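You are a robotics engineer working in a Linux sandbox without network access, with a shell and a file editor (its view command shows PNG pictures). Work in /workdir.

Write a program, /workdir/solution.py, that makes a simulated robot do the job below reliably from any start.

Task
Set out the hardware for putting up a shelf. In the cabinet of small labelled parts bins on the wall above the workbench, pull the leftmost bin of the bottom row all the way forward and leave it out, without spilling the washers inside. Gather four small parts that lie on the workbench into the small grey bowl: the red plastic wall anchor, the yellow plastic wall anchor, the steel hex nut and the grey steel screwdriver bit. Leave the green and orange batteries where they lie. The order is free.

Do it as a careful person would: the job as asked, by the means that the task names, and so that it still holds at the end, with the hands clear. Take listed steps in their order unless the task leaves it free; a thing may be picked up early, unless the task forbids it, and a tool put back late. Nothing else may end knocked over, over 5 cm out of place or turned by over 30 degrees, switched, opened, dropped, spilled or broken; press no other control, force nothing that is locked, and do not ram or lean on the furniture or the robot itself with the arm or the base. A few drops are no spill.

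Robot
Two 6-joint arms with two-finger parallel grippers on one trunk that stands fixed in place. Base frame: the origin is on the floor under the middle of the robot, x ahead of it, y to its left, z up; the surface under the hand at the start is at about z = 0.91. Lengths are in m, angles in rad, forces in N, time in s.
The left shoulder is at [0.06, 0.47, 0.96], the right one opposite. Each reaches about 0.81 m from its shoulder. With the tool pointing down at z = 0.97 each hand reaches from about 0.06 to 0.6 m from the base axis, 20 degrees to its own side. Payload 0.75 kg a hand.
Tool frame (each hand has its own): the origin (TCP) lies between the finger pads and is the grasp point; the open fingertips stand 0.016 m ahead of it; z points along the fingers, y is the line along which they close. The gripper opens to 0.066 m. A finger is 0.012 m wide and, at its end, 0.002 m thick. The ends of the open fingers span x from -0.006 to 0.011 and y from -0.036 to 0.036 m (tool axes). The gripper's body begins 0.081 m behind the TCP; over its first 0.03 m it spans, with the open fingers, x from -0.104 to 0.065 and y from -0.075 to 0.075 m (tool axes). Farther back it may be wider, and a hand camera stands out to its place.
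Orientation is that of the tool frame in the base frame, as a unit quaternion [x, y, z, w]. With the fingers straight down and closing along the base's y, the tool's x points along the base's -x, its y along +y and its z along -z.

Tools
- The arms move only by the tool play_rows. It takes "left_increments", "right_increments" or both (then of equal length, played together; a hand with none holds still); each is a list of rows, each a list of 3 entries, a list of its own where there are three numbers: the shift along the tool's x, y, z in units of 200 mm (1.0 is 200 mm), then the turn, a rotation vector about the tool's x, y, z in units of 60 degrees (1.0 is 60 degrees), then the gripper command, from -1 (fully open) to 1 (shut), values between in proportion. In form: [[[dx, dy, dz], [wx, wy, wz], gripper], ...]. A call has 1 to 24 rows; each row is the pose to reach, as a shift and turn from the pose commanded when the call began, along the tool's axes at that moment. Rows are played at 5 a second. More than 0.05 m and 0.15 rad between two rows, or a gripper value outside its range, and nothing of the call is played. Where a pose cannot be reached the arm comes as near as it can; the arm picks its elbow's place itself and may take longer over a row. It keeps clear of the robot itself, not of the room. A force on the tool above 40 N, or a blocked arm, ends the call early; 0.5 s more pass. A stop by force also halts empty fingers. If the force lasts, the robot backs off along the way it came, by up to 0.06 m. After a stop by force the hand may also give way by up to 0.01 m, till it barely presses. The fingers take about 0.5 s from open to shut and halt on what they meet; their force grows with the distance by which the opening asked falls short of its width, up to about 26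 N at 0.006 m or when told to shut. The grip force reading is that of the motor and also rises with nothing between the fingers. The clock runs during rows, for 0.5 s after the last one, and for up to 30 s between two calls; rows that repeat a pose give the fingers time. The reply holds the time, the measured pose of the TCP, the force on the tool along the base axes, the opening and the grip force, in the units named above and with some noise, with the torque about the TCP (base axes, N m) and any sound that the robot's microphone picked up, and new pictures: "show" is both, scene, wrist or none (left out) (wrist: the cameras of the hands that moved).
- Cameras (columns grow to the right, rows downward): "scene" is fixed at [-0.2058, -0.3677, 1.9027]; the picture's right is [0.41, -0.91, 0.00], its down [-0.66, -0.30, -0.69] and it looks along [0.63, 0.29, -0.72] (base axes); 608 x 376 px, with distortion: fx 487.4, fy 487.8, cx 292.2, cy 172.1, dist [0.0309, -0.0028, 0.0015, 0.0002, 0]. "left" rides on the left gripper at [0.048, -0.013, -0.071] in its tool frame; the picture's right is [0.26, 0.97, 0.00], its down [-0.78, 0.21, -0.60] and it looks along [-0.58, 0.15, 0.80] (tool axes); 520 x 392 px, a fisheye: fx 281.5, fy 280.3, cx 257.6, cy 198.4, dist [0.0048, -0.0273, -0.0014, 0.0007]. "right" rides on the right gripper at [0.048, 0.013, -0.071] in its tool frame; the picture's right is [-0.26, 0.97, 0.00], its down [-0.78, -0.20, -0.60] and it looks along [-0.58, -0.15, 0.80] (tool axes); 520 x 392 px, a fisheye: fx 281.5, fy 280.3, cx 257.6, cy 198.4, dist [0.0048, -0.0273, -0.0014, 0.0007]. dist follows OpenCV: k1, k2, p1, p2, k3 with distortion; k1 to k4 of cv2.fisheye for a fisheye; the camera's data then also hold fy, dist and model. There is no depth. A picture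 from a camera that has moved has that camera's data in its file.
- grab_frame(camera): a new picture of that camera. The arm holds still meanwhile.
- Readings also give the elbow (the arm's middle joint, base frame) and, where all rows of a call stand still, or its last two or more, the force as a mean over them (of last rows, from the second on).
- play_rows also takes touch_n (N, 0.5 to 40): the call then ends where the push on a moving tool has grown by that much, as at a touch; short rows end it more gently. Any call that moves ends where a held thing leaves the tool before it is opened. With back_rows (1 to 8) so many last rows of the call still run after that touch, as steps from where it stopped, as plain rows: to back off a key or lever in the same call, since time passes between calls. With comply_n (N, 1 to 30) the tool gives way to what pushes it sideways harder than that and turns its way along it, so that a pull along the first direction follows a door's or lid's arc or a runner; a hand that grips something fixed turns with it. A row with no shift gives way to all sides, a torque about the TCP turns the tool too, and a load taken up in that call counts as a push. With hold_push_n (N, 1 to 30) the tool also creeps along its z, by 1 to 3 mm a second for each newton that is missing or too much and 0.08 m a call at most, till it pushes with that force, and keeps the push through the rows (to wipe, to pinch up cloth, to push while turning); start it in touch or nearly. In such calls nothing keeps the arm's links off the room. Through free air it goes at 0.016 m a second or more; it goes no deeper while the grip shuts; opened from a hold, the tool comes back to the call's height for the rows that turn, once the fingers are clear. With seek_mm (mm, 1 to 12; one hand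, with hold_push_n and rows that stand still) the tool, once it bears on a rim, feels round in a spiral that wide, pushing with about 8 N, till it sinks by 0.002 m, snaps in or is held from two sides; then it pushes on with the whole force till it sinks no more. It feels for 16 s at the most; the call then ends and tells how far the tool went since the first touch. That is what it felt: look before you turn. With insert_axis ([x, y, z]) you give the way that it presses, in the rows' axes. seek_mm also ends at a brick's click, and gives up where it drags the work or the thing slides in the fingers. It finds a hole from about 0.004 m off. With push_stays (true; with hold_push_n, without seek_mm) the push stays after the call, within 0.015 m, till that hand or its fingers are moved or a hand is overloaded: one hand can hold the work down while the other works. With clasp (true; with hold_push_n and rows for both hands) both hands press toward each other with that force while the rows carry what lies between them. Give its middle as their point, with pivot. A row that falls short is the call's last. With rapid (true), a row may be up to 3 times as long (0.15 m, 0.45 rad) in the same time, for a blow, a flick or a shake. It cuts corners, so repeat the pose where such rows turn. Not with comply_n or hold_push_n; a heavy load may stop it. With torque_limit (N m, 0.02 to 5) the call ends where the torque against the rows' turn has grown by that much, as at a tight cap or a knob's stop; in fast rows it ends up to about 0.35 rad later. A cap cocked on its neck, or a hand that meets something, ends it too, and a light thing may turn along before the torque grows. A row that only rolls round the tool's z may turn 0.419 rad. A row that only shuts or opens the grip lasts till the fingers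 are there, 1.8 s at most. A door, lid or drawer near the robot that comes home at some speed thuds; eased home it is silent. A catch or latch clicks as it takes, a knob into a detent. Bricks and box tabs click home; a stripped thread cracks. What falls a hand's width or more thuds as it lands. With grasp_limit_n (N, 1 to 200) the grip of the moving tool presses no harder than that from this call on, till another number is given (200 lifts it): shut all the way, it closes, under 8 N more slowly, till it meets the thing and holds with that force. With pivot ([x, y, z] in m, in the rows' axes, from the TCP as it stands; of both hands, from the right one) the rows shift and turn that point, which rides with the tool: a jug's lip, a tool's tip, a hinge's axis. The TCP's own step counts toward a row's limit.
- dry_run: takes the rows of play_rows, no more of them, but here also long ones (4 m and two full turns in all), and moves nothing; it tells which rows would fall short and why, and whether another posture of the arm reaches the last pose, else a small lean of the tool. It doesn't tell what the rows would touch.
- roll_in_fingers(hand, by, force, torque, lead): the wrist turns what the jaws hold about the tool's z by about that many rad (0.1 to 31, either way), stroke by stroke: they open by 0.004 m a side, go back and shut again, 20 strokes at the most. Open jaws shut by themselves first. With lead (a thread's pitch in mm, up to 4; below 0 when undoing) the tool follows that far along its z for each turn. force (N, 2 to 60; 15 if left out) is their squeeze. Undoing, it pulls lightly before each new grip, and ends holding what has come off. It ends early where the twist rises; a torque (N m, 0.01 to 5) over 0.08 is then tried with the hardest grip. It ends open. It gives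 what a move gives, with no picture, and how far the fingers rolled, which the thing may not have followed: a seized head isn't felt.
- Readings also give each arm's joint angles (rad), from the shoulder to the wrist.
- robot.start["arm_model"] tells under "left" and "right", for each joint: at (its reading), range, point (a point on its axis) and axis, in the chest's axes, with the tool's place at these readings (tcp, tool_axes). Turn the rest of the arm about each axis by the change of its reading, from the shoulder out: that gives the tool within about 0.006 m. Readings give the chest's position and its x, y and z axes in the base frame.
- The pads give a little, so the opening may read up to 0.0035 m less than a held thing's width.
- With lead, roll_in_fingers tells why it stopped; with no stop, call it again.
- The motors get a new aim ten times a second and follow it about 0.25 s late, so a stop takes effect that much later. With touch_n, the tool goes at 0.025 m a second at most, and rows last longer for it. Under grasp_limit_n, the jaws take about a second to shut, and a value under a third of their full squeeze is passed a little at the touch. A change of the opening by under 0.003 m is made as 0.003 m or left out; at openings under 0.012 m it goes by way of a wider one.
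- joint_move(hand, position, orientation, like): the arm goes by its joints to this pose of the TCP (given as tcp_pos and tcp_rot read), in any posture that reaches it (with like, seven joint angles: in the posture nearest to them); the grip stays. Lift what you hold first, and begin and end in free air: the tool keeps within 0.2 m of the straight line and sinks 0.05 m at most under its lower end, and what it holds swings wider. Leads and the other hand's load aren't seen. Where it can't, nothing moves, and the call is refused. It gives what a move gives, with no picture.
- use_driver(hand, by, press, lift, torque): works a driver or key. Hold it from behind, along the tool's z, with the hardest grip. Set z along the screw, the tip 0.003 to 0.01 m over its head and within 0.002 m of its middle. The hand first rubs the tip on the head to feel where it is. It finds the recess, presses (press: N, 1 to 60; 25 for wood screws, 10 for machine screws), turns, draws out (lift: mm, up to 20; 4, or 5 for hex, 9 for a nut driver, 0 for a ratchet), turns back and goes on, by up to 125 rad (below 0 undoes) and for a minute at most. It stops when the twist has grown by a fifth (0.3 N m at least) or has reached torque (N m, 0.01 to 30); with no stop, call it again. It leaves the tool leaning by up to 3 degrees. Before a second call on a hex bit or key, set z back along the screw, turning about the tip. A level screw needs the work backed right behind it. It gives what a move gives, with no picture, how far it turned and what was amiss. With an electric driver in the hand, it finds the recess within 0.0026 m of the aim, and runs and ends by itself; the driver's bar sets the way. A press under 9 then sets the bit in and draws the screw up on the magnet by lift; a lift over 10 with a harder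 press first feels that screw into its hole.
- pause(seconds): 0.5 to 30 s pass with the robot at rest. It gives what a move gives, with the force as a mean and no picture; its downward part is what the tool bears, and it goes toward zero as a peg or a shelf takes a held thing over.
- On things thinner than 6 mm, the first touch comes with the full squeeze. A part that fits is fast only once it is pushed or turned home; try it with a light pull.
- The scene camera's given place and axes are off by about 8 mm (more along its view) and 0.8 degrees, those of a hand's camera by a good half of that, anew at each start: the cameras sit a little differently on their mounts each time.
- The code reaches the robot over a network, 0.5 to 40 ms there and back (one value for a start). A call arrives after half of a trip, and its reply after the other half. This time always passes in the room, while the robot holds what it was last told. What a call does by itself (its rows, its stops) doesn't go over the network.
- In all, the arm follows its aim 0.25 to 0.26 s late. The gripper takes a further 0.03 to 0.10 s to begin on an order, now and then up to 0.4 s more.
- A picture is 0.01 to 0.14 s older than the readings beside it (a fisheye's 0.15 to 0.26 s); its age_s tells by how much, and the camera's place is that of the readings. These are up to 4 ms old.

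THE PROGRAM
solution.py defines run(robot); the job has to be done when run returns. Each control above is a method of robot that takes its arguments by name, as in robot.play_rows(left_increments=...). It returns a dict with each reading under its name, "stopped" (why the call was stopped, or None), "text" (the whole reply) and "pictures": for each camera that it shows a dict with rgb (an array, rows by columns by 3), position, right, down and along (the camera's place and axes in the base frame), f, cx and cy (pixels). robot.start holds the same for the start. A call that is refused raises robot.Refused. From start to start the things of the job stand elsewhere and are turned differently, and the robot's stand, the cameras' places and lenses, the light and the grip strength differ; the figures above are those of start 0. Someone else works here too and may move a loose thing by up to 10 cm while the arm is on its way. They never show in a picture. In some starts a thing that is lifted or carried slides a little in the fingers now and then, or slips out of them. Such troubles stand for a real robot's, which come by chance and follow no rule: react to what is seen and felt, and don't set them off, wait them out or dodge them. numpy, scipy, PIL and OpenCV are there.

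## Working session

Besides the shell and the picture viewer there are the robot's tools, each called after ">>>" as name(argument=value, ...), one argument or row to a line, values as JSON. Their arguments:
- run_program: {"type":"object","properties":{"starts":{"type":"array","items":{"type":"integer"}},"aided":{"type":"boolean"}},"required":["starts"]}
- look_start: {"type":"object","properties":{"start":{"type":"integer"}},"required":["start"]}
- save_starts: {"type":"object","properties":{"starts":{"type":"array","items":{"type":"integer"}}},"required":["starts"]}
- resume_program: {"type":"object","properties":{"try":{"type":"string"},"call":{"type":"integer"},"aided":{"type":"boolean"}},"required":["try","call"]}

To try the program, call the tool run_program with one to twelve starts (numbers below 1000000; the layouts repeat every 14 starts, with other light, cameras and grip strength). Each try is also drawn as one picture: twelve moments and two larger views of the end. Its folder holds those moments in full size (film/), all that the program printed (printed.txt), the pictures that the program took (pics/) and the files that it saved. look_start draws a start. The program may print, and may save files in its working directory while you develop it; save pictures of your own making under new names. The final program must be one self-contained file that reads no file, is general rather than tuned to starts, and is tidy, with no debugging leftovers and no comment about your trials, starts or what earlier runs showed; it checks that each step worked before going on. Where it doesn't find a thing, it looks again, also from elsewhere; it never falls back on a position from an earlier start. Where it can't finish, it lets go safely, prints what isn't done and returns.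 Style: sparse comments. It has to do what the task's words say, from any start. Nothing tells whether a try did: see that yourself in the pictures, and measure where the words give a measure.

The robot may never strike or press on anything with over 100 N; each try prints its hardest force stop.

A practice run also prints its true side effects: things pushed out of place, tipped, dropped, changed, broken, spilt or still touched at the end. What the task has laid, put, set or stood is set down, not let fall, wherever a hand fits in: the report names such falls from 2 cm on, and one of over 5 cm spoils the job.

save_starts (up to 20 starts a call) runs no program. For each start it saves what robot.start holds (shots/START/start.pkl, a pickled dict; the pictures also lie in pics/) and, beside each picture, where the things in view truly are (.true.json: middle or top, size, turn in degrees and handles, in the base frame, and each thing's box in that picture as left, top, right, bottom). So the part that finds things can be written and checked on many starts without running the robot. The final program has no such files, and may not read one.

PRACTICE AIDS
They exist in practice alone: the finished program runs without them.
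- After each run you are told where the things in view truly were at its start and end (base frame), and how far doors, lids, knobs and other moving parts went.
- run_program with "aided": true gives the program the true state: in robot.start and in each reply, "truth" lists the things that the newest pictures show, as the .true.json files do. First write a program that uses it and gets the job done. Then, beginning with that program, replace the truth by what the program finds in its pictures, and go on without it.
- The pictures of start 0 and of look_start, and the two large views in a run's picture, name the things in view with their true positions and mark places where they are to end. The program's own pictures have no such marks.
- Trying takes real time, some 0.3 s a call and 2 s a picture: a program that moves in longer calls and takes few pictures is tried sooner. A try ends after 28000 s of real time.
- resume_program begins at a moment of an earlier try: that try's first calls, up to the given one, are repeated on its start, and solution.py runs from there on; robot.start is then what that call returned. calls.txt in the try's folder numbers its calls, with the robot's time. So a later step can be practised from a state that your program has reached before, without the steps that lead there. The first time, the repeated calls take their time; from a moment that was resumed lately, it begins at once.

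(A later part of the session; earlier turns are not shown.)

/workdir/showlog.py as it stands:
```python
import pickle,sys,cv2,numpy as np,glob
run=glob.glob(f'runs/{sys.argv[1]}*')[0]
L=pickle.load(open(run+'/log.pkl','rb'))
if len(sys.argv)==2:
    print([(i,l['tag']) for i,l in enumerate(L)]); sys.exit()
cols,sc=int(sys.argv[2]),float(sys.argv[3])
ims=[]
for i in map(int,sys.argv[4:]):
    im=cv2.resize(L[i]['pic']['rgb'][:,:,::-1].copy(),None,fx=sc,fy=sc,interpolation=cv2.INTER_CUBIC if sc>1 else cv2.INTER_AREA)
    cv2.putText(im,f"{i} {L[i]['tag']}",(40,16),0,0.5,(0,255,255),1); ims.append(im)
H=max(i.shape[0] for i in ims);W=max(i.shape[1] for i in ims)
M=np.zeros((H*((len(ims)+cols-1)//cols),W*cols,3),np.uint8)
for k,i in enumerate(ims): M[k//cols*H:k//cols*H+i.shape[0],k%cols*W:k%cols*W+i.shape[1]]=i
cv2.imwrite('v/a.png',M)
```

>>> run_program(
  starts=[6,9,13],
)

```text
start 6: the program ran to its end; ended at 3218 s after 2526 calls; force stops 3, the hardest at 40 N; side effects: none; picture: runs/024_start6/film.png
truly, at the start (base frame, m): grommets drawer middle [0.826, -0.574, 1.146], slid to 0.0 (shut 0.0, open 0.09); wall anchor middle [0.402, 0.01, 0.914], turned -105.0 degrees; small bowl middle [0.364, -0.116, 0.937], turned -83.0 degrees; wall anchor middle [0.382, 0.101, 0.914], turned 137.0 degrees; hex nut middle [0.378, -0.43, 0.914], turned -85.0 degrees; driver bit middle [0.393, -0.218, 0.914], turned -99.0 degrees; dehydrator dial middle [0.528, 0.48, 1.12], turned to 0.0 degrees (shut 0.0, open 120.0); left bracket screw head middle [0.38, -0.75, 0.97], turned to 0.0 degrees (shut 0.0, open 360.0); AA battery middle [0.508, -0.331, 0.917], turned -16.0 degrees; top drying tray middle [0.642, 0.58, 1.029], slid to 0.0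 (shut 0.0, open 0.2); empty can middle [0.635, -0.52, 0.975], turned -110.0 degrees; empty can middle [0.635, -0.61, 0.975], turned 30.0 degrees; middle drying tray middle [0.642, 0.58, 0.967], slid to 0.0 (shut 0.0, open 0.2); food dehydrator middle [0.685, 0.58, 1.01], turned -90.0 degrees; bottom drying tray middle [0.642, 0.58, 0.905], slid to 0.0 (shut 0.0, open 0.2); AA battery middle [0.543, -0.192, 0.917], turned 43.0 degrees
truly, at the end (base frame, m): grommets drawer middle [0.826, -0.574, 1.146], slid to 0.0 (shut 0.0, open 0.09); wall anchor middle [0.373, -0.128, 0.921], turned -47.0 degrees; small bowl middle [0.366, -0.122, 0.937], turned -62.0 degrees; wall anchor middle [0.355, -0.117, 0.921], turned -109.0 degrees; hex nut middle [0.379, -0.103, 0.921], turned 23.0 degrees; drill battery charger middle [0.715, 0.2, 0.94], turned -90.0 degrees; top drying tray middle [0.655, 0.621, 1.029], slid to 0.0004 (shut 0.0, open 0.2); middle drying tray middle [0.655, 0.621, 0.967], slid to 0.0004 (shut 0.0, open 0.2); food dehydrator middle [0.698, 0.617, 1.01], turned -95.0 degrees; bottom drying tray middle [0.655, 0.621, 0.905], slid to 0.0006 (shut 0.0, open 0.2); AA battery middle [0.508, -0.331, 0.917], turned -16.0 degrees; left bracket screw head middle [0.38, -0.75, 0.97], turned to 0.0 degrees (shut 0.0, open 360.0); AA battery middle [0.471, -0.28, 0.917], turned -66.0 degrees; drill battery charger cord middle [0.836, 0.109, 0.954]; spare drill battery middle [0.495, 0.03, 0.934], turned -85.0 degrees; empty can middle [0.635, -0.52, 0.975], turned -110.0 degrees
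truly, parts that move: grommets drawer slides from 0 (shut) to 90 (open) mm: 0 at the start, 0 to 0 on the way, 0 at the end; dehydrator dial turns from 0 (shut) to 120 (open) degrees: 0 at the start, 0 to 0 on the way, 0 at the end; left bracket screw head turns from 0 (shut) to 360 (open) degrees: 0 at the start, 0 to 0 on the way, 0 at the end; top drying tray slides from 0 (shut) to 200 (open) mm: 0 at the start, 0 to 0.4 on the way, 0.4 at the end; middle drying tray slides from 0 (shut) to 200 (open) mm: 0 at the start, 0 to 0.4 on the way, 0.4 at the end; bottom drying tray slides from 0 (shut) to 200 (open) mm: 0 at the start, 0 to 0.6 on the way, 0.6 at the end; test key slides from 0 (shut) to 2 (open) mm: -0 at the start, -0 to -0 on the way, -0 at the end; middle bracket screw head turns from 0 (shut) to 360 (open) degrees: 0 at the start, 0 to 0 on the way, 0 at the end
rewdriver bit: it no longer lies under the hand
screwdriver bit: it no longer lies under the hand
screwdriver bit: it no longer lies under the hand
screwdriver bit: it no longer lies under the hand
screwdriver bit: it no longer lies under the hand
screwdriver bit: it no longer lies under the hand
screwdriver bit: it no longer lies under the hand
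screwdriver bit: it no longer lies under the hand
screwdriver bit: the grasp missed
screwdriver bit: the grasp missed
screwdriver bit: the grasp missed
screwdriver bit: the grasp missed
screwdriver bit: the move was cut short
screwdriver bit: the move was cut short
screwdriver bit: the move was cut short
screwdriver bit: the grasp missed
screwdriver bit: the grasp missed
screwdriver bit: it no longer lies under the hand
screwdriver bit: the grasp missed
screwdriver bit: the grasp missed
screwdriver bit: the grasp missed
screwdriver bit: the grasp missed
screwdriver bit: the grasp missed
screwdriver bit: the grasp missed
screwdriver bit: the grasp missed
screwdriver bit: the grasp missed
screwdriver bit: the grasp missed
screwdriver bit: the grasp missed
screwdriver bit: the grasp missed
screwdriver bit: the grasp missed
screwdriver bit: the grasp missed
screwdriver bit: the grasp missed
screwdriver bit: the grasp missed
screwdriver bit: the grasp missed
screwdriver bit: the grasp missed
screwdriver bit: the grasp missed
screwdriver bit: the grasp missed
screwdriver bit: the grasp missed
screwdriver bit: the grasp missed
screwdriver bit: the grasp missed
screwdriver bit: the grasp missed
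screwdriver bit: the grasp missed
screwdriver bit: the grasp missed
screwdriver bit: the grasp missed
screwdriver bit: the grasp missed
screwdriver bit: the grasp missed
screwdriver bit: the grasp missed
screwdriver bit: the grasp missed
screwdriver bit: the grasp missed
screwdriver bit: the grasp missed
screwdriver bit: the grasp missed
screwdriver bit: the grasp missed
screwdriver bit: the grasp missed
screwdriver bit: the grasp missed
screwdriver bit: the grasp missed
screwdriver bit: the grasp missed
screwdriver bit: the grasp missed
screwdriver bit: the grasp missed
screwdriver bit: the grasp missed
screwdriver bit: the grasp missed
screwdriver bit: the grasp missed
screwdriver bit: the grasp missed
screwdriver bit: the grasp missed
screwdriver bit: the grasp missed
screwdriver bit: the grasp missed
screwdriver bit: the grasp missed
screwdriver bit: the grasp missed
Not done: the screwdriver bit is not known to be in the bowl.

start 9: the program ran to its end; ended at 1574 s after 879 calls; force stops 0; side effects: none; picture: runs/024_start9/film.png
truly, at the start (base frame, m): grommets drawer middle [0.826, -0.474, 1.146], slid to 0.0 (shut 0.0, open 0.09); wall anchor middle [0.279, 0.046, 0.914], turned -48.0 degrees; small bowl middle [0.386, -0.022, 0.937], turned -22.0 degrees; wall anchor middle [0.273, 0.236, 0.914], turned 48.0 degrees; hex nut middle [0.281, -0.345, 0.914], turned 122.0 degrees; driver bit middle [0.429, -0.267, 0.914], turned 53.0 degrees; dehydrator dial middle [0.528, 0.58, 1.12], turned to 0.0 degrees (shut 0.0, open 120.0); middle bracket screw head middle [0.38, -0.71, 0.97], turned to 0.0 degrees (shut 0.0, open 360.0); empty can middle [0.635, -0.51, 0.975], turned 30.0 degrees; empty can middle [0.635, -0.42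, 0.975], turned -110.0 degrees; AA battery middle [0.508, -0.231, 0.917], turned -16.0 degrees; AA battery middle [0.471, -0.18, 0.917], turned -66.0 degrees; top drying tray middle [0.642, 0.68, 1.029], slid to 0.0 (shut 0.0, open 0.2); recycling crate middle [0.68, -0.51, 0.97], turned -90.0 degrees; middle drying tray middle [0.642, 0.68, 0.967], slid to 0.0 (shut 0.0, open 0.2)
truly, at the end (base frame, m): grommets drawer middle [0.826, -0.474, 1.146], slid to 0.0 (shut 0.0, open 0.09); wall anchor middle [0.44, -0.017, 0.914], turned 142.0 degrees; small bowl middle [0.377, -0.016, 0.937], turned -29.0 degrees; wall anchor middle [0.37, -0.015, 0.924], turned -180.0 degrees; hex nut middle [0.382, -0.001, 0.921], turned 111.0 degrees; driver bit middle [0.362, -0.01, 0.92], turned 165.0 degrees; dehydrator dial middle [0.528, 0.58, 1.12], turned to 0.0 degrees (shut 0.0, open 120.0); middle bracket screw head middle [0.38, -0.71, 0.97], turned to 0.0 degrees (shut 0.0, open 360.0); empty can middle [0.635, -0.51, 0.975], turned 30.0 degrees; empty can middle [0.635, -0.42, 0.975], turned -110.0 degrees; AA battery middle [0.508, -0.231, 0.917], turned -16.0 degrees; AA battery middle [0.471, -0.18, 0.917], turned -66.0 degrees; top drying tray middle [0.642, 0.68, 1.029], slid to 0.0 (shut 0.0, open 0.2); recycling crate middle [0.68, -0.51, 0.97], turned -90.0 degrees; middle drying tray middle [0.642, 0.68, 0.967], slid to 0.0 (shut 0.0, open 0.2); spare drill battery middle [0.495, 0.13, 0.934], turned -85.0 degrees
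truly, parts that move: grommets drawer slides from 0 (shut) to 90 (open) mm: 0 at the start, 0 to 0 on the way, 0 at the end; dehydrator dial turns from 0 (shut) to 120 (open) degrees: 0 at the start, 0 to 0 on the way, 0 at the end; middle bracket screw head turns from 0 (shut) to 360 (open) degrees: 0 at the start, 0 to 0 on the way, 0 at the end; top drying tray slides from 0 (shut) to 200 (open) mm: 0 at the start, 0 to 0 on the way, 0 at the end; middle drying tray slides from 0 (shut) to 200 (open) mm: 0 at the start, 0 to 0 on the way, 0 at the end; test key slides from 0 (shut) to 2 (open) mm: -0 at the start, -0 to -0 on the way, -0 at the end; workbench top drawer slides from 0 (shut) to 420 (open) mm: 0 at the start, 0 to 0 on the way, 0 at the end; left bracket screw head turns from 0 (shut) to 360 (open) degrees: 0 at the start, 0 to 0 on the way, 0 at the end
Not done: the red anchor is not known to be in the bowl.

start 13: the program ran to its end; ended at 1102 s after 675 calls; force stops 0; side effects: grey bowl was pushed out of place; picture: runs/024_start13/film.png
truly, at the start (base frame, m): grommets drawer middle [0.826, -0.574, 1.146], slid to 0.0 (shut 0.0, open 0.09); wall anchor middle [0.372, -0.007, 0.914], turned -94.0 degrees; small bowl middle [0.376, -0.16, 0.937], turned 167.0 degrees; wall anchor middle [0.353, 0.219, 0.914], turned -55.0 degrees; hex nut middle [0.357, -0.287, 0.914], turned 117.0 degrees; driver bit middle [0.411, -0.269, 0.914], turned 138.0 degrees; dehydrator dial middle [0.528, 0.48, 1.12], turned to 0.0 degrees (shut 0.0, open 120.0); left bracket screw head middle [0.38, -0.75, 0.97], turned to 0.0 degrees (shut 0.0, open 360.0); AA battery middle [0.471, -0.28, 0.917], turned -66.0 degrees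; top drying tray middle [0.642, 0.58, 1.029], slid to 0.0 (shut 0.0, open 0.2); empty can middle [0.635, -0.52, 0.975], turned -110.0 degrees; AA battery middle [0.519, -0.241, 0.917], turned 147.0 degrees; middle drying tray middle [0.642, 0.58, 0.967], slid to 0.0 (shut 0.0, open 0.2); empty can middle [0.635, -0.61, 0.975], turned 30.0 degrees; food dehydrator middle [0.685, 0.58, 1.01], turned -90.0 degrees; bottom drying tray middle [0.642, 0.58, 0.905], slid to 0.0 (shut 0.0, open 0.2)
truly, at the end (base frame, m): grommets drawer middle [0.826, -0.574, 1.146], slid to 0.0 (shut 0.0, open 0.09); wall anchor middle [0.362, -0.117, 0.921], turned -19.0 degrees; small bowl middle [0.366, -0.121, 0.937], turned -144.0 degrees; wall anchor middle [0.364, -0.12, 0.928], turned -105.0 degrees; hex nut middle [0.381, -0.11, 0.921], turned 157.0 degrees; driver bit middle [0.351, -0.11, 0.92], turned -33.0 degrees; dehydrator dial middle [0.528, 0.48, 1.12], turned to 0.0 degrees (shut 0.0, open 120.0); left bracket screw head middle [0.38, -0.75, 0.97], turned to 0.0 degrees (shut 0.0, open 360.0); AA battery middle [0.471, -0.28, 0.917], turned -66.0 degrees; top drying tray middle [0.642, 0.58, 1.029], slid to 0.0 (shut 0.0, open 0.2); empty can middle [0.635, -0.52, 0.975], turned -110.0 degrees; middle bracket screw head middle [0.38, -0.81, 0.97], turned to 0.0 degrees (shut 0.0, open 360.0); AA battery middle [0.519, -0.241, 0.917], turned 147.0 degrees; empty can middle [0.635, -0.61, 0.975], turned 30.0 degrees; middle drying tray middle [0.642, 0.58, 0.967], slid to 0.0 (shut 0.0, open 0.2); food dehydrator middle [0.685, 0.58, 1.01], turned -90.0 degrees
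truly, parts that move: grommets drawer slides from 0 (shut) to 90 (open) mm: 0 at the start, 0 to 0 on the way, 0 at the end; dehydrator dial turns from 0 (shut) to 120 (open) degrees: 0 at the start, 0 to 0 on the way, 0 at the end; left bracket screw head turns from 0 (shut) to 360 (open) degrees: 0 at the start, 0 to 0 on the way, 0 at the end; top drying tray slides from 0 (shut) to 200 (open) mm: 0 at the start, 0 to 0 on the way, 0 at the end; middle drying tray slides from 0 (shut) to 200 (open) mm: 0 at the start, 0 to 0 on the way, 0 at the end; bottom drying tray slides from 0 (shut) to 200 (open) mm: 0 at the start, 0 to 0 on the way, 0 at the end; workbench top drawer slides from 0 (shut) to 420 (open) mm: 0 at the start, 0 to 0 on the way, 0 at the end; test key slides from 0 (shut) to 2 (open) mm: -0 at the start, -0 to -0 on the way, -0 at the end
yellow anchor: the move was cut short
Done: the four parts are in the bowl and the bin is out.
```

```bash
cd /workdir; for s in 6 9 13; do echo == $s; grep -n "PRINT\|STOP" runs/024_start$s/log.txt | cut -c1-170 | head -24; done; grep -n "find_parts screw" runs/024_start6/log.txt | cut -c1-120 | sed -n 1,40p
```

```text
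== 6
130:PRINT fault: hidden hex nut bearing -53 r 0.051 [-0.0052 -0.0055]
308:PRINT fault: hidden screwdriver bit bearing 14 r 0.048 [-0.0063  0.004 ]
361:PRINT screwdriver bit: it no longer lies under the hand
370:PRINT screwdriver bit: it no longer lies under the hand
380:PRINT screwdriver bit: it no longer lies under the hand
390:PRINT screwdriver bit: it no longer lies under the hand
400:PRINT screwdriver bit: it no longer lies under the hand
410:PRINT screwdriver bit: it no longer lies under the hand
420:PRINT screwdriver bit: it no longer lies under the hand
430:PRINT screwdriver bit: it no longer lies under the hand
440:PRINT screwdriver bit: it no longer lies under the hand
450:PRINT screwdriver bit: it no longer lies under the hand
544:PRINT fault: hidden red anchor bearing 100 r 0.052 [ 0.0034 -0.0037]
850:PRINT screwdriver bit: the grasp missed
881:PRINT screwdriver bit: the grasp missed
926:PRINT screwdriver bit: the grasp missed
956:PRINT screwdriver bit: the grasp missed
966:628 l pick<fetch t912 [ 546.3  373.7 1040. ] e [-10.9  -8.1  29. ] L [ 0 -1  0] lean 2 d563 F [16 -3  8] 0.0226 STOP stopped in row 2 (left hand): the force on the to
967:PRINT screwdriver bit: the move was cut short
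973:631 l hover<fetch t921 [ 541.7  353.1 1051.8] e [-11.5 -28.7   1.8] L [ 0 -1  0] lean 4 d566 F [17 -1 11] 0.0659 STOP stopped in row 17 (left hand): the force on the 
974:PRINT screwdriver bit: the move was cut short
980:634 l hover<fetch t929 [ 539.2  355.  1047.1] e [-14.  -26.8  -2.9] L [ 0 -1  0] lean 4 d561 F [12 -2  7] 0.0659 STOP stopped in row 17 (left hand): the force on the 
981:PRINT screwdriver bit: the move was cut short
1035:PRINT screwdriver bit: the grasp missed
== 9
141:PRINT fault: hidden hex nut bearing 33 r 0.052 [ 0.0033 -0.0099]
377:PRINT fault: hidden screwdriver bit bearing -38 r 0.054 [ 0.0009 -0.0036]
554:PRINT fault: hidden red anchor bearing 22 r 0.045 [-0.0012 -0.0042]
934:PRINT fault: hidden yellow anchor bearing -54 r 0.052 [0.007  0.0014]
1545:PRINT Not done: the red anchor is not known to be in the bowl.
== 13
116:57 r lower<pick t82 [ 216.8 -305.5  992.1] e [-154.8  -44.1   53.9] L [-1  0  1] lean 49 d332 F [ 3  0 -8] 0.0357 STOP None
122:PRINT fault failed the grasp missed
275:PRINT fault: hidden screwdriver bit bearing 37 r 0.051 [-0.0026  0.0005]
714:407 r lower<set_down t697 [ 421.8 -141.4  934. ] e [ 0.8 -0.4  7.3] L [0 0 0] lean 2 d512 F [5 0 4] 0.0 STOP stopped in row 1 (right hand): the held thing left the to
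715:PRINT fault failed the move was cut short
855:503 l lower<set_down t826 [335.9  -1.3 935.1] e [ 0.9 -0.4  7.5] L [0 0 0] lean 7 d551 F [-4  0 -1] 0.0 STOP stopped in row 1 (left hand): the held thing left the too
856:PRINT yellow anchor: the move was cut short
1182:PRINT Done: the four parts are in the bowl and the bin is out.
50:    find_parts screwdriver bit 0.81 [ 390.5 -215.2] -10
51:    find_parts screwdriver bit 0.98 [ 387. -223.] -10
52:    find_parts screwdriver bit 0.82 [ 389.4 -222.8] -9
53:    find_parts screwdriver bit 0.61 [488.7 390.4] -0; 0.61 [455.8 390.5] -0
247:    find_parts screwdriver bit 0.99 [ 391.6 -219.5] -10
251:    find_parts screwdriver bit 0.99 [ 391.4 -220.3] -10; 0.43 [ 391.4 -220.3] -10
254:    find_parts screwdriver bit 0.95 [ 393.3 -220.5] -11; 0.35 [ 393.3 -220.5] -11
265:    find_parts screwdriver bit 0.99 [ 393.9 -220.5] -11; 0.38 [ 393.9 -220.5] -11
333:    find_parts screwdriver bit 0.70 [420.9 -99.7] 31
356:    find_parts screwdriver bit 0.66 [ 418.1 -104.1] 30
360:    find_parts screwdriver bit 0.76 [ 394.8 -118.7] 30; 0.65 [ 383.9 -112.1] -60; 0.60 [ 392.5 -132.1] -76; 0.36 [ 3
365:    find_parts screwdriver bit 0.63 [ 417.8 -103.9] 31
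369:    find_parts screwdriver bit 0.71 [ 393.3 -119.4] 30; 0.65 [ 383.8 -111.8] -60; 0.61 [ 392.4 -131.9] -76; 0.36 [ 3
375:    find_parts screwdriver bit 0.65 [ 417.2 -104. ] 30
379:    find_parts screwdriver bit 0.66 [ 392.3 -120.1] 30; 0.66 [ 383.8 -111.8] -60; 0.61 [ 392.3 -131.9] -76; 0.38 [ 3
385:    find_parts screwdriver bit 0.71 [ 417.1 -104.1] 31
389:    find_parts screwdriver bit 0.71 [ 393.7 -119.3] 30; 0.65 [ 384.6 -111.1] -60; 0.60 [ 393.1 -131.7] -76; 0.43 [ 3
395:    find_parts screwdriver bit 0.74 [ 416.2 -104.6] 31
399:    find_parts screwdriver bit 0.66 [ 384.5 -110.4] -60; 0.65 [ 392.4 -120. ] 30; 0.61 [ 393.2 -132. ] -77; 0.44 [ 3
405:    find_parts screwdriver bit 0.69 [ 417.2 -103.8] 31
409:    find_parts screwdriver bit 0.68 [ 393.1 -119.5] 30; 0.66 [ 385.  -110.7] -60; 0.61 [ 393.7 -131.5] -76; 0.43 [ 3
415:    find_parts screwdriver bit 0.69 [ 416.3 -104.6] 30
419:    find_parts screwdriver bit 0.66 [ 385.  -110.5] -60; 0.61 [ 393.7 -132. ] -77; 0.59 [ 391.4 -120.6] 30; 0.44 [ 3
425:    find_parts screwdriver bit 0.72 [ 416.7 -104.4] 31
429:    find_parts screwdriver bit 0.67 [ 392.5 -120.2] 30; 0.66 [ 385.  -110.9] -60; 0.61 [ 393.7 -131.9] -77; 0.44 [ 3
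435:    find_parts screwdriver bit 0.70 [ 417.2 -104.2] 30
439:    find_parts screwdriver bit 0.74 [ 395.1 -118.5] 30; 0.65 [ 384.4 -111.2] -60; 0.60 [ 393.1 -132. ] -76; 0.40 [ 3
445:    find_parts screwdriver bit 0.71 [ 417.3 -104.3] 31
449:    find_parts screwdriver bit 0.77 [ 396.4 -117.7] 30; 0.65 [ 384.  -111.2] -60; 0.60 [ 392.7 -132. ] -76; 0.38 [ 3
805:    find_parts screwdriver bit 0.61 [ 326.8 -109.3] 68
806:    find_parts screwdriver bit 0.61 [441.8 391.8] -0; 0.60 [400.3 391.9] -0
814:    find_parts screwdriver bit 0.61 [410.  385.8] -2; 0.60 [449.9 384.9] -1; 0.59 [539.9 384.5] -1; 0.58 [499.7 384.
818:    find_parts screwdriver bit 0.76 [408.4 381.2] -1; 0.67 [438.4 380.6] -1; 0.63 [381.6 418.2] 89; 0.43 [381.4 418.
821:    find_parts screwdriver bit 0.79 [420.  378.6] -2; 0.69 [435.2 378.2] -2; 0.65 [379.8 411.6] 90; 0.58 [384.3 381.
833:    find_parts screwdriver bit 0.76 [434.9 376.1] -1; 0.67 [380.5 408.3] 90; 0.58 [399.9 378.3] -6; 0.45 [445.2 375.
847:    find_parts screwdriver bit 0.74 [438.1 375.9] -1; 0.72 [460.9 375.4] -1; 0.66 [386.4 408.6] -90; 0.58 [418.7 376
859:    find_parts screwdriver bit 0.67 [485.5 384.7] -1; 0.63 [508.2 384.5] -0; 0.61 [464.7 384.6] 0; 0.58 [410.2 385. 
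863:    find_parts screwdriver bit 0.77 [478.7 380.1] -1; 0.71 [509.8 379.7] -1; 0.53 [465.8 380.5] -1
866:    find_parts screwdriver bit 0.76 [506.3 376.8] -1; 0.72 [483.9 377.3] -2; 0.65 [458.3 378.2] -2
878:    find_parts screwdriver bit 0.74 [479.9 375.6] -2; 0.71 [512.2 375. ] -0; 0.57 [466.6 376. ] -2
```

```bash
cd /workdir; sed -n 84,126p runs/024_start13/log.txt | grep -v fit_edges | cut -c1-175; echo; sed -n 326,372p runs/024_start6/log.txt | grep -v fit_edges | cut -c1-175
```

```text
    find_parts hex nut 1.00 [ 356.9 -285.9] 25
30 r pick<_f_fetch t55 [ 355.3 -293.1 1014.5] e [-0.6 -2.5  1. ] L [-1 -1 -1] lean 40 d349 F [-1  2  4] 0.0357 
31 r pick<_f_fetch t56 [ 353.5 -288.9  979.1] e [-2.4  1.7  0.6] L [ 1 -1 -1] lean 40 d330 F [-2 -2  6] 0.0357 
32 PIC 11 sight<pick 
    find_parts hex nut 1.00 [ 363.4 -273.4] 25
33 r pick<_f_fetch t58 [ 362.2 -279.2  953.7] e [-0.2 -1.1  1.2] L [ 1 -1 -1] lean 41 d325 F [-4 -3  6] 0.0357 
34 PIC 12 sight<pick 
    find_parts hex nut 0.99 [ 364.4 -271.5] 25
35 r pick<_f_fetch t60 [ 363.9 -276.9  943.3] e [ 0.4 -0.7  0.8] L [ 1  0 -1] lean 42 d311 F [ 2 -4  8] 0.0357 
36 r pick<_f_fetch t61 [ 364.2 -275.8  937.7] e [0.7 0.4 1.2] L [ 1  0 -1] lean 43 d302 F [-1 -2  6] 0.0357 
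37 r lower<pick t62 [ 363.4 -276.3  935.9] e [-0.3 -0.2  0. ] L [-1  0 -1] lean 44 d299 F [-1  0  6] 0.0357 
38 r lower<pick t62 [ 363.9 -276.6  935.6] e [ 0.5 -0.4  1.5] L [-1  0 -1] lean 44 d297 F [-4 -6 11] 0.036 
39 r lower<pick t63 [ 363.8 -276.7  935.8] e [ 0.2 -0.4  2. ] L [ 1  0 -1] lean 45 d294 F [ -8 -10  12] 0.036 
40 r lower<pick t64 [ 363.2 -276.7  935.6] e [-0.4 -0.4  1.8] L [ 1  0 -1] lean 44 d294 F [ 0 -4  1] 0.035 
41 PIC 13 sight<pick 
    find_parts hex nut 0.98 [ 369.5 -262.4] 24
42 r pick<_f_fetch t66 [ 358.4 -275.2  953.3] e [-4.8  1.5 -0.3] L [1 0 1] lean 40 d323 F [-2  1 -7] 0.0357 
43 r pick<_f_fetch t67 [ 365.3 -267.8  943.5] e [-3.3 -0.7  1. ] L [ 1  0 -1] lean 44 d305 F [ 4 -1  6] 0.0357 
44 r pick<_f_fetch t68 [ 366.6 -265.9  938. ] e [-2.   1.2  1.5] L [ 1  0 -1] lean 46 d291 F [ 2 -1  6] 0.0357 
45 r lower<pick t69 [ 368.  -266.2  937.2] e [-0.   0.5  1. ] L [-1  0 -1] lean 48 d286 F [ 0 -2  9] 0.036 
46 r lower<pick t70 [ 368.5 -266.5  937.5] e [0.1 0.3 2.1] L [-1  0 -1] lean 49 d281 F [-5 -3  8] 0.0363 
47 r lower<pick t70 [ 369.5 -266.3  937.9] e [0.9 0.6 2.2] L [-1  0 -1] lean 50 d277 F [-8 -4  9] 0.036 
48 r lower<pick t71 [ 369.3 -266.6  938. ] e [0.4 0.2 1.9] L [-1  0 -1] lean 51 d273 F [-8 -2  9] 0.036 
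49 r lower<pick t72 [ 369.1 -266.7  938.3] e [0.3 0.2 2.1] L [-1  0 -1] lean 52 d269 F [-14  -5   9] 0.036 
50 r lower<pick t73 [ 368.5 -267.4  938.2] e [-0.3 -0.5  2. ] L [-1  0 -1] lean 51 d271 F [6 2 2] 0.035 
51 PIC 14 sight<pick 
    find_parts hex nut 0.85 [ 373.  -256.7] 18
52 r pick<_f_fetch t75 [ 349.3 -275.7  954. ] e [-19.2  -8.3  -2.2] L [-1  0  1] lean 39 d320 F [ 4  0 -7] 0.0357 
53 r pick<_f_fetch t77 [ 362.4 -262.3  942.5] e [-9.7 -0.9 -0. ] L [ 1  0 -1] lean 45 d293 F [10 -3  6] 0.0357 
54 r pick<_f_fetch t78 [ 369.8 -260.9  940.4] e [-2.3  0.5  3.9] L [-1  0 -1] lean 52 d269 F [5 0 4] 0.0357 
55 r lower<pick t79 [ 370.4 -261.6  940. ] e [-1.  -0.4  1.4] L [-1  0 -1] lean 56 d255 F [7 1 5] 0.0357 
56 r lower<pick t82 [ 216.8 -305.5  992.1] e [-154.8  -44.1   53.9] L [-1  0  1] lean 49 d332 F [ 3  0 -8] 0.0357 
57 r lower<pick t82 [ 216.8 -305.5  992.1] e [-154.8  -44.1   53.9] L [-1  0  1] lean 49 d332 F [ 3  0 -8] 0.0357 STOP None
58 PIC 15 sight<pick 
    find_parts hex nut 0.47 [ 400.2 -297.5] -24
59 r pick<_f_fetch t84 [ 217.9 -305.1 1011.5] e [1.1 0.4 1.4] L [-1  0  1] lean 51 d346 F [ 0  1 -7] 0.0357 
60 r grip<pick t85 [ 218.1 -305.2 1011.8] e [1.3 0.3 1.7] L [-1  0  1] lean 51 d346 F [ 3  1 -3] 0.0 
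61 r grip<pick t87 [ 218.1 -305.2 1011.9] e [1.3 0.3 1.8] L [-1  0  1] lean 51 d346 F [-2  0 -3] 0.036 
PRINT fault failed the grasp missed
62 r hover<fetch t90 [ 329.3 -334.5 1050. ] e [-4.1  1.5  0. ] L [ 1 -1  1] lean 1 d419 F [-10  -1  -5] 0.066 
63 PIC 16 hover<fetch 
    find_parts hex nut 0.99 [ 357.4 -286.2] 26

196 r uncover<fetch t280 [ 411.  -212.2 1013.9] e [-0.4  0.9 -1.1] L [-1 -1  1] lean 0 d505 F [-17   1  -7] 0.0658 
197 r uncover<fetch t283 [ 412.1 -213.6 1019.9] e [ 0.7 -0.5  4.9] L [-1  1  1] lean 1 d505 F [17  1  3] 0.0658 
198 PIC 40 uncover<fetch 
199 r uncover<fetch t287 [ 411.6 -212.  1009.4] e [ 0.2  1.1 -5.6] L [ 1 -1  1] lean 1 d504 F [-6 -1  0] 0.0658 
    find_bowl 0.70 [ 357.5 -109.4]
    find_parts screwdriver bit 0.70 [420.9 -99.7] 31
200 r slide_bowl<make_room t291 [ 309.  -151.4 1013.2] e [-0.2 -0.7  0.2] L [ 1  1 -1] lean 9 d452 F [11 -1  2] 0.0357 
201 PIC 41 slide_bowl<make_room 
    find_bowl 0.79 [ 356.7 -115.4]
202 r slide_bowl<make_room t293 [ 309.3 -156.2  992.5] e [-1.4 -1.4 -0.5] L [-1 -1 -1] lean 9 d437 F [3 1 7] 0.0357 
203 r slide_bowl<make_room t295 [ 314.5 -149.4  964.2] e [0.3 2.5 1.2] L [-1 -1 -1] lean 8 d431 F [1 0 7] 0.0357 
204 r grip<slide_bowl t296 [ 315.3 -149.   963.2] e [1.1 2.9 0.2] L [-1 -1 -1] lean 9 d430 F [-3  1  4] 0.0042 
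205 r slide_bowl<make_room t299 [ 287.2 -173.7  966.8] e [-0.1 -0.7  3.6] L [ 1  1 -1] lean 9 d398 F [14 -1  6] 0.0036 
206 r grip<slide_bowl t301 [ 286.9 -173.5  966.8] e [-0.4 -0.5  3.6] L [ 1  1 -1] lean 9 d398 F [1 2 2] 0.0356 
207 r slide_bowl<make_room t303 [ 282.  -178.9 1015. ] e [ 0.8 -0.5 -1.8] L [1 1 1] lean 9 d420 F [ 3 -1 -8] 0.0356 
208 PIC 42 slide_bowl<make_room 
    find_bowl 0.80 [ 329.2 -142.7]
209 r hover<fetch t307 [ 435.8  -92.  1042.6] e [-2.1 -0.3 -7.4] L [-1 -1  1] lean 12 d563 F [-23   1  -6] 0.0656 
210 PIC 43 hover<fetch 
    find_parts screwdriver bit 0.66 [ 418.1 -104.1] 30
211 r pick<fetch t310 [ 423.5 -100.9 1012.4] e [2.  1.2 1.4] L [ 1 -1  1] lean 0 d576 F [-25  -1  -6] 0.0228 
212 r pick<fetch t312 [ 419.6 -101.7  978.3] e [-1.9  0.4  2.3] L [ 1  1 -1] lean 0 d560 F [26  0  4] 0.0228 
213 PIC 44 sight<pick 
    find_parts screwdriver bit 0.76 [ 394.8 -118.7] 30; 0.65 [ 383.9 -112.1] -60; 0.60 [ 392.5 -132.1] -76; 0.36 [ 368.2 -111.6] -89
PRINT screwdriver bit: it no longer lies under the hand
214 r rise<recover t314 [ 420.9 -100.2 1011.7] e [ 1.3  1.5 -3.3] L [ 1 -1  1] lean 0 d575 F [-27   0  -5] 0.0228 
215 r hover<fetch t315 [ 437.5  -99.2 1054.1] e [-0.8 -3.3  4.1] L [-1  1 -1] lean 12 d568 F [27  1  4] 0.0656 
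216 PIC 45 hover<fetch 
    find_parts screwdriver bit 0.63 [ 417.8 -103.9] 31
217 r pick<fetch t318 [ 425.1 -101.9 1007.4] e [ 3.8 -0.1 -3.6] L [ 1 -1  1] lean 0 d574 F [-22   0  -4] 0.0231 
218 r pick<fetch t320 [ 418.7 -100.8  979.6] e [-2.6  1.   3.6] L [ 1  1 -1] lean 0 d559 F [27 -1  5] 0.0231 
219 PIC 46 sight<pick 
    find_parts screwdriver bit 0.71 [ 393.3 -119.4] 30; 0.65 [ 383.8 -111.8] -60; 0.61 [ 392.4 -131.9] -76; 0.36 [ 368.  -111.5] -89
PRINT screwdriver bit: it no longer lies under the hand
220 r rise<recover t322 [ 419.4  -99.7 1009.5] e [ 0.7  1.1 -5.5] L [ 1 -1  1] lean 0 d573 F [-25  -1  -5] 0.0231 
221 r hover<fetch t323 [ 437.9  -96.2 1053.1] e [-0.2 -0.5  3.1] L [-1  1 -1] lean 12 d570 F [27  1  2] 0.0656 
```

```bash
cd /workdir; python3 showlog.py 024_start6 4 0.75 38 39 40 41 42 43 44 45; cp v/a.png v/b.png; grep -n "PIC" runs/024_start9/log.txt | awk -F: '$1>545 && $1<660' | cut -c1-60 | tr '\n' ';'; sed -n 66,84p runs/024_start13/log.txt | grep -v fit_edges | cut -c1-175
```

```text
548:334 PIC 65 slide_bowl<_f_fetch ;557:337 PIC 66 uncover<fetch ;565:341 PIC 67 uncover<fetch ;573:345 PIC 68 uncover<fetch ;582:349 PIC 69 uncover<fetch ;590:353 PIC 70 slide_bowl<make_room ;602:360 PIC 71 slide_bowl<make_room ;608:362 PIC 72 hover<fetch ;611:365 PIC 73 uncover<fetch ;619:369 PIC 74 uncover<fetch ;626:373 PIC 75 uncover<fetch ;634:376 PIC 76 hover<fetch ;637:379 PIC 77 uncover<fetch ;646:383 PIC 78 uncover<fetch ;653:387 PIC 79 uncover<fetch ;    find_parts yellow anchor 0.99 [342.1 206. ] 37
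19 r slide_bowl<_f_fetch t36 [ 379.3 -232.1 1009.3] e [-0.7 -5.4 -3.7] L [ 1 -1  1] lean 7 d462 F [-12   0  -5] 0.036 
20 PIC 8 slide_bowl<_f_fetch 
    find_bowl 0.62 [ 377.2 -161.1]
21 r slide_bowl<_f_fetch t38 [ 389.8 -219.2  994. ] e [0.4 1.2 1. ] L [ 1 -1  1] lean 9 d463 F [-10   0  -2] 0.036 
22 r slide_bowl<_f_fetch t40 [ 387.1 -215.1  960.6] e [-1.4  0.8 -2.4] L [ 1 -1 -1] lean 9 d450 F [-1  0  7] 0.036 
23 r grip<slide_bowl t42 [ 387.3 -213.2  960.2] e [-1.2  2.7 -2.8] L [ 1 -1 -1] lean 9 d450 F [0 0 7] 0.0043 
24 r slide_bowl<_f_fetch t46 [ 399.5 -268.5  964.8] e [0.5 1.5 4.6] L [-1  1 -1] lean 9 d435 F [14  2  6] 0.0037 
25 r grip<slide_bowl t47 [ 399.8 -272.5  963.1] e [ 0.8 -2.5  2.9] L [-1  1 -1] lean 9 d434 F [14  0  4] 0.0357 
26 r slide_bowl<_f_fetch t49 [ 402.6 -276.2 1010.6] e [ 1.3  3.7 -2.5] L [-1  1  1] lean 9 d458 F [ 3  0 -8] 0.0357 
27 PIC 9 slide_bowl<_f_fetch 
    find_bowl 0.51 [ 380.4 -220.4]
28 r hover<_f_fetch t51 [ 336.4 -333.4 1050.7] e [-0.  -1.3  0.7] L [ 1  1 -1] lean 0 d423 F [12 -1  3] 0.0657 
29 PIC 10 hover<_f_fetch 
    find_bowl 0.36 [ 379.9 -225.4]
    find_parts hex nut 1.00 [ 356.9 -285.9] 25
```

View /workdir/v/b.png

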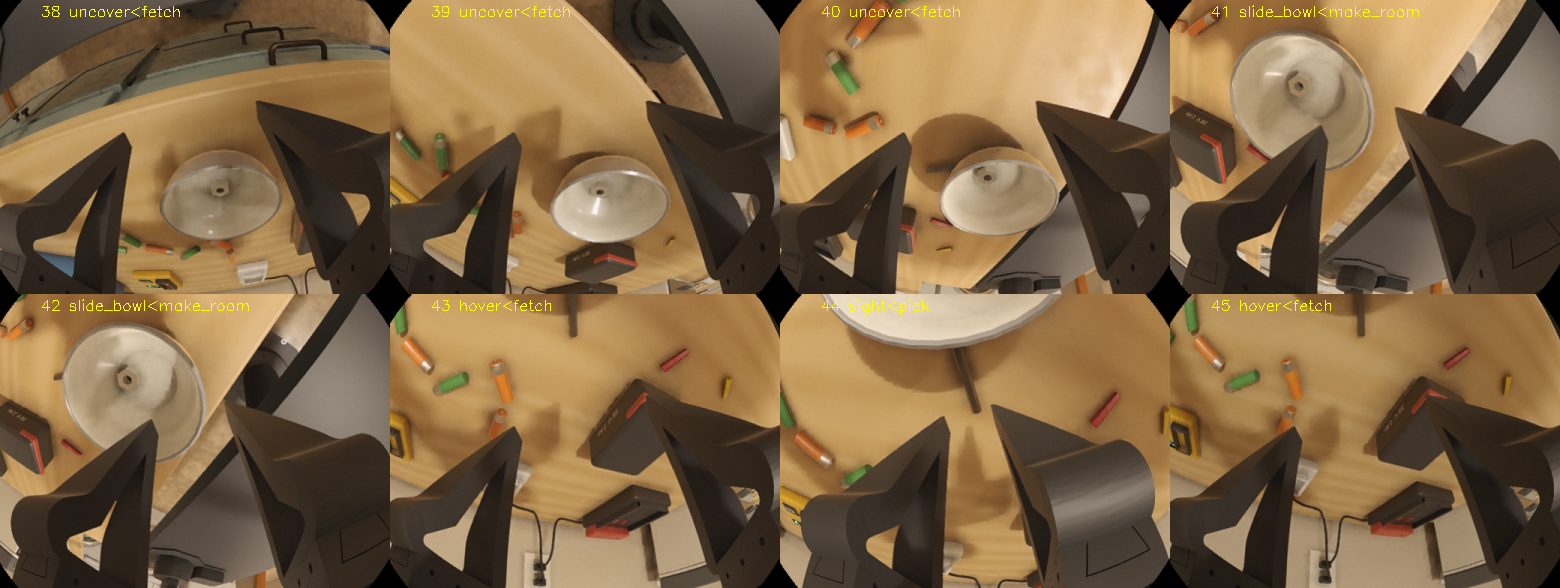

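```bash
cd /workdir; grep -v "fit_edges" runs/024_start13/log.txt | grep -A1 "PIC.*slide_bowl\|PRINT" | grep -v "^--" | awk '/PIC/{t=$3" "$4; next} /find_bowl/{print t, $0; t=""} /PRINT/{print}' | cut -c1-120; python3 showlog.py 024_start9 4 0.75 68 69 71 72 73 74 75 76
```

```text
8 slide_bowl<_f_fetch     find_bowl 0.62 [ 377.2 -161.1]
9 slide_bowl<_f_fetch     find_bowl 0.51 [ 380.4 -220.4]
PRINT fault failed the grasp missed
17 slide_bowl<make_room     find_bowl 0.48 [ 377.7 -180. ]
18 slide_bowl<make_room     find_bowl 0.58 [ 382.1 -151.8]
25 slide_bowl<put_bowl_back     find_bowl 0.57 [ 384.6 -150.2]
26 slide_bowl<put_bowl_back     find_bowl 0.55 [ 374.9 -124.3]
27 slide_bowl<_f_fetch     find_bowl 0.76 [ 372.8 -124. ]
28 slide_bowl<_f_fetch     find_bowl 0.77 [ 324.2 -157.3]
34 slide_bowl<_f_fetch     find_bowl 0.77 [ 324.  -157.8]
35 slide_bowl<_f_fetch     find_bowl 0.78 [ 372.1 -118.7]
PRINT fault: hidden screwdriver bit bearing 37 r 0.051 [-0.0026  0.0005]
40 slide_bowl<make_room     find_bowl 0.77 [ 371.1 -120.6]
41 slide_bowl<make_room     find_bowl 0.77 [ 338.2 -138.9]
88 slide_bowl<put_bowl_back     find_bowl 0.81 [ 337.8 -139.3]
89 slide_bowl<put_bowl_back     find_bowl 0.78 [ 373.5 -125.3]
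90 slide_bowl<_f_fetch     find_bowl 0.78 [ 371.8 -126.6]
91 slide_bowl<_f_fetch     find_bowl 0.78 [ 319.7 -100.2]
PRINT fault failed the move was cut short
100 slide_bowl<make_room     find_bowl 0.54 [ 317.4 -105.7]
101 slide_bowl<make_room     find_bowl 0.61 [328.3 -82.2]
108 slide_bowl<put_bowl_back     find_bowl 0.57 [332.7 -77.6]
109 slide_bowl<put_bowl_back     find_bowl 0.54 [ 374.9 -122.1]
PRINT yellow anchor: the move was cut short
144 slide_bowl<make_room     find_bowl 0.78 [ 371.5 -125. ]
145 slide_bowl<make_room     find_bowl 0.76 [ 335.4 -137.5]
152 slide_bowl<put_bowl_back     find_bowl 0.77 [ 335.1 -137.6]
153 slide_bowl<put_bowl_back     find_bowl 0.78 [ 364.1 -123.2]
PRINT Done: the four parts are in the bowl and the bin is out.
```

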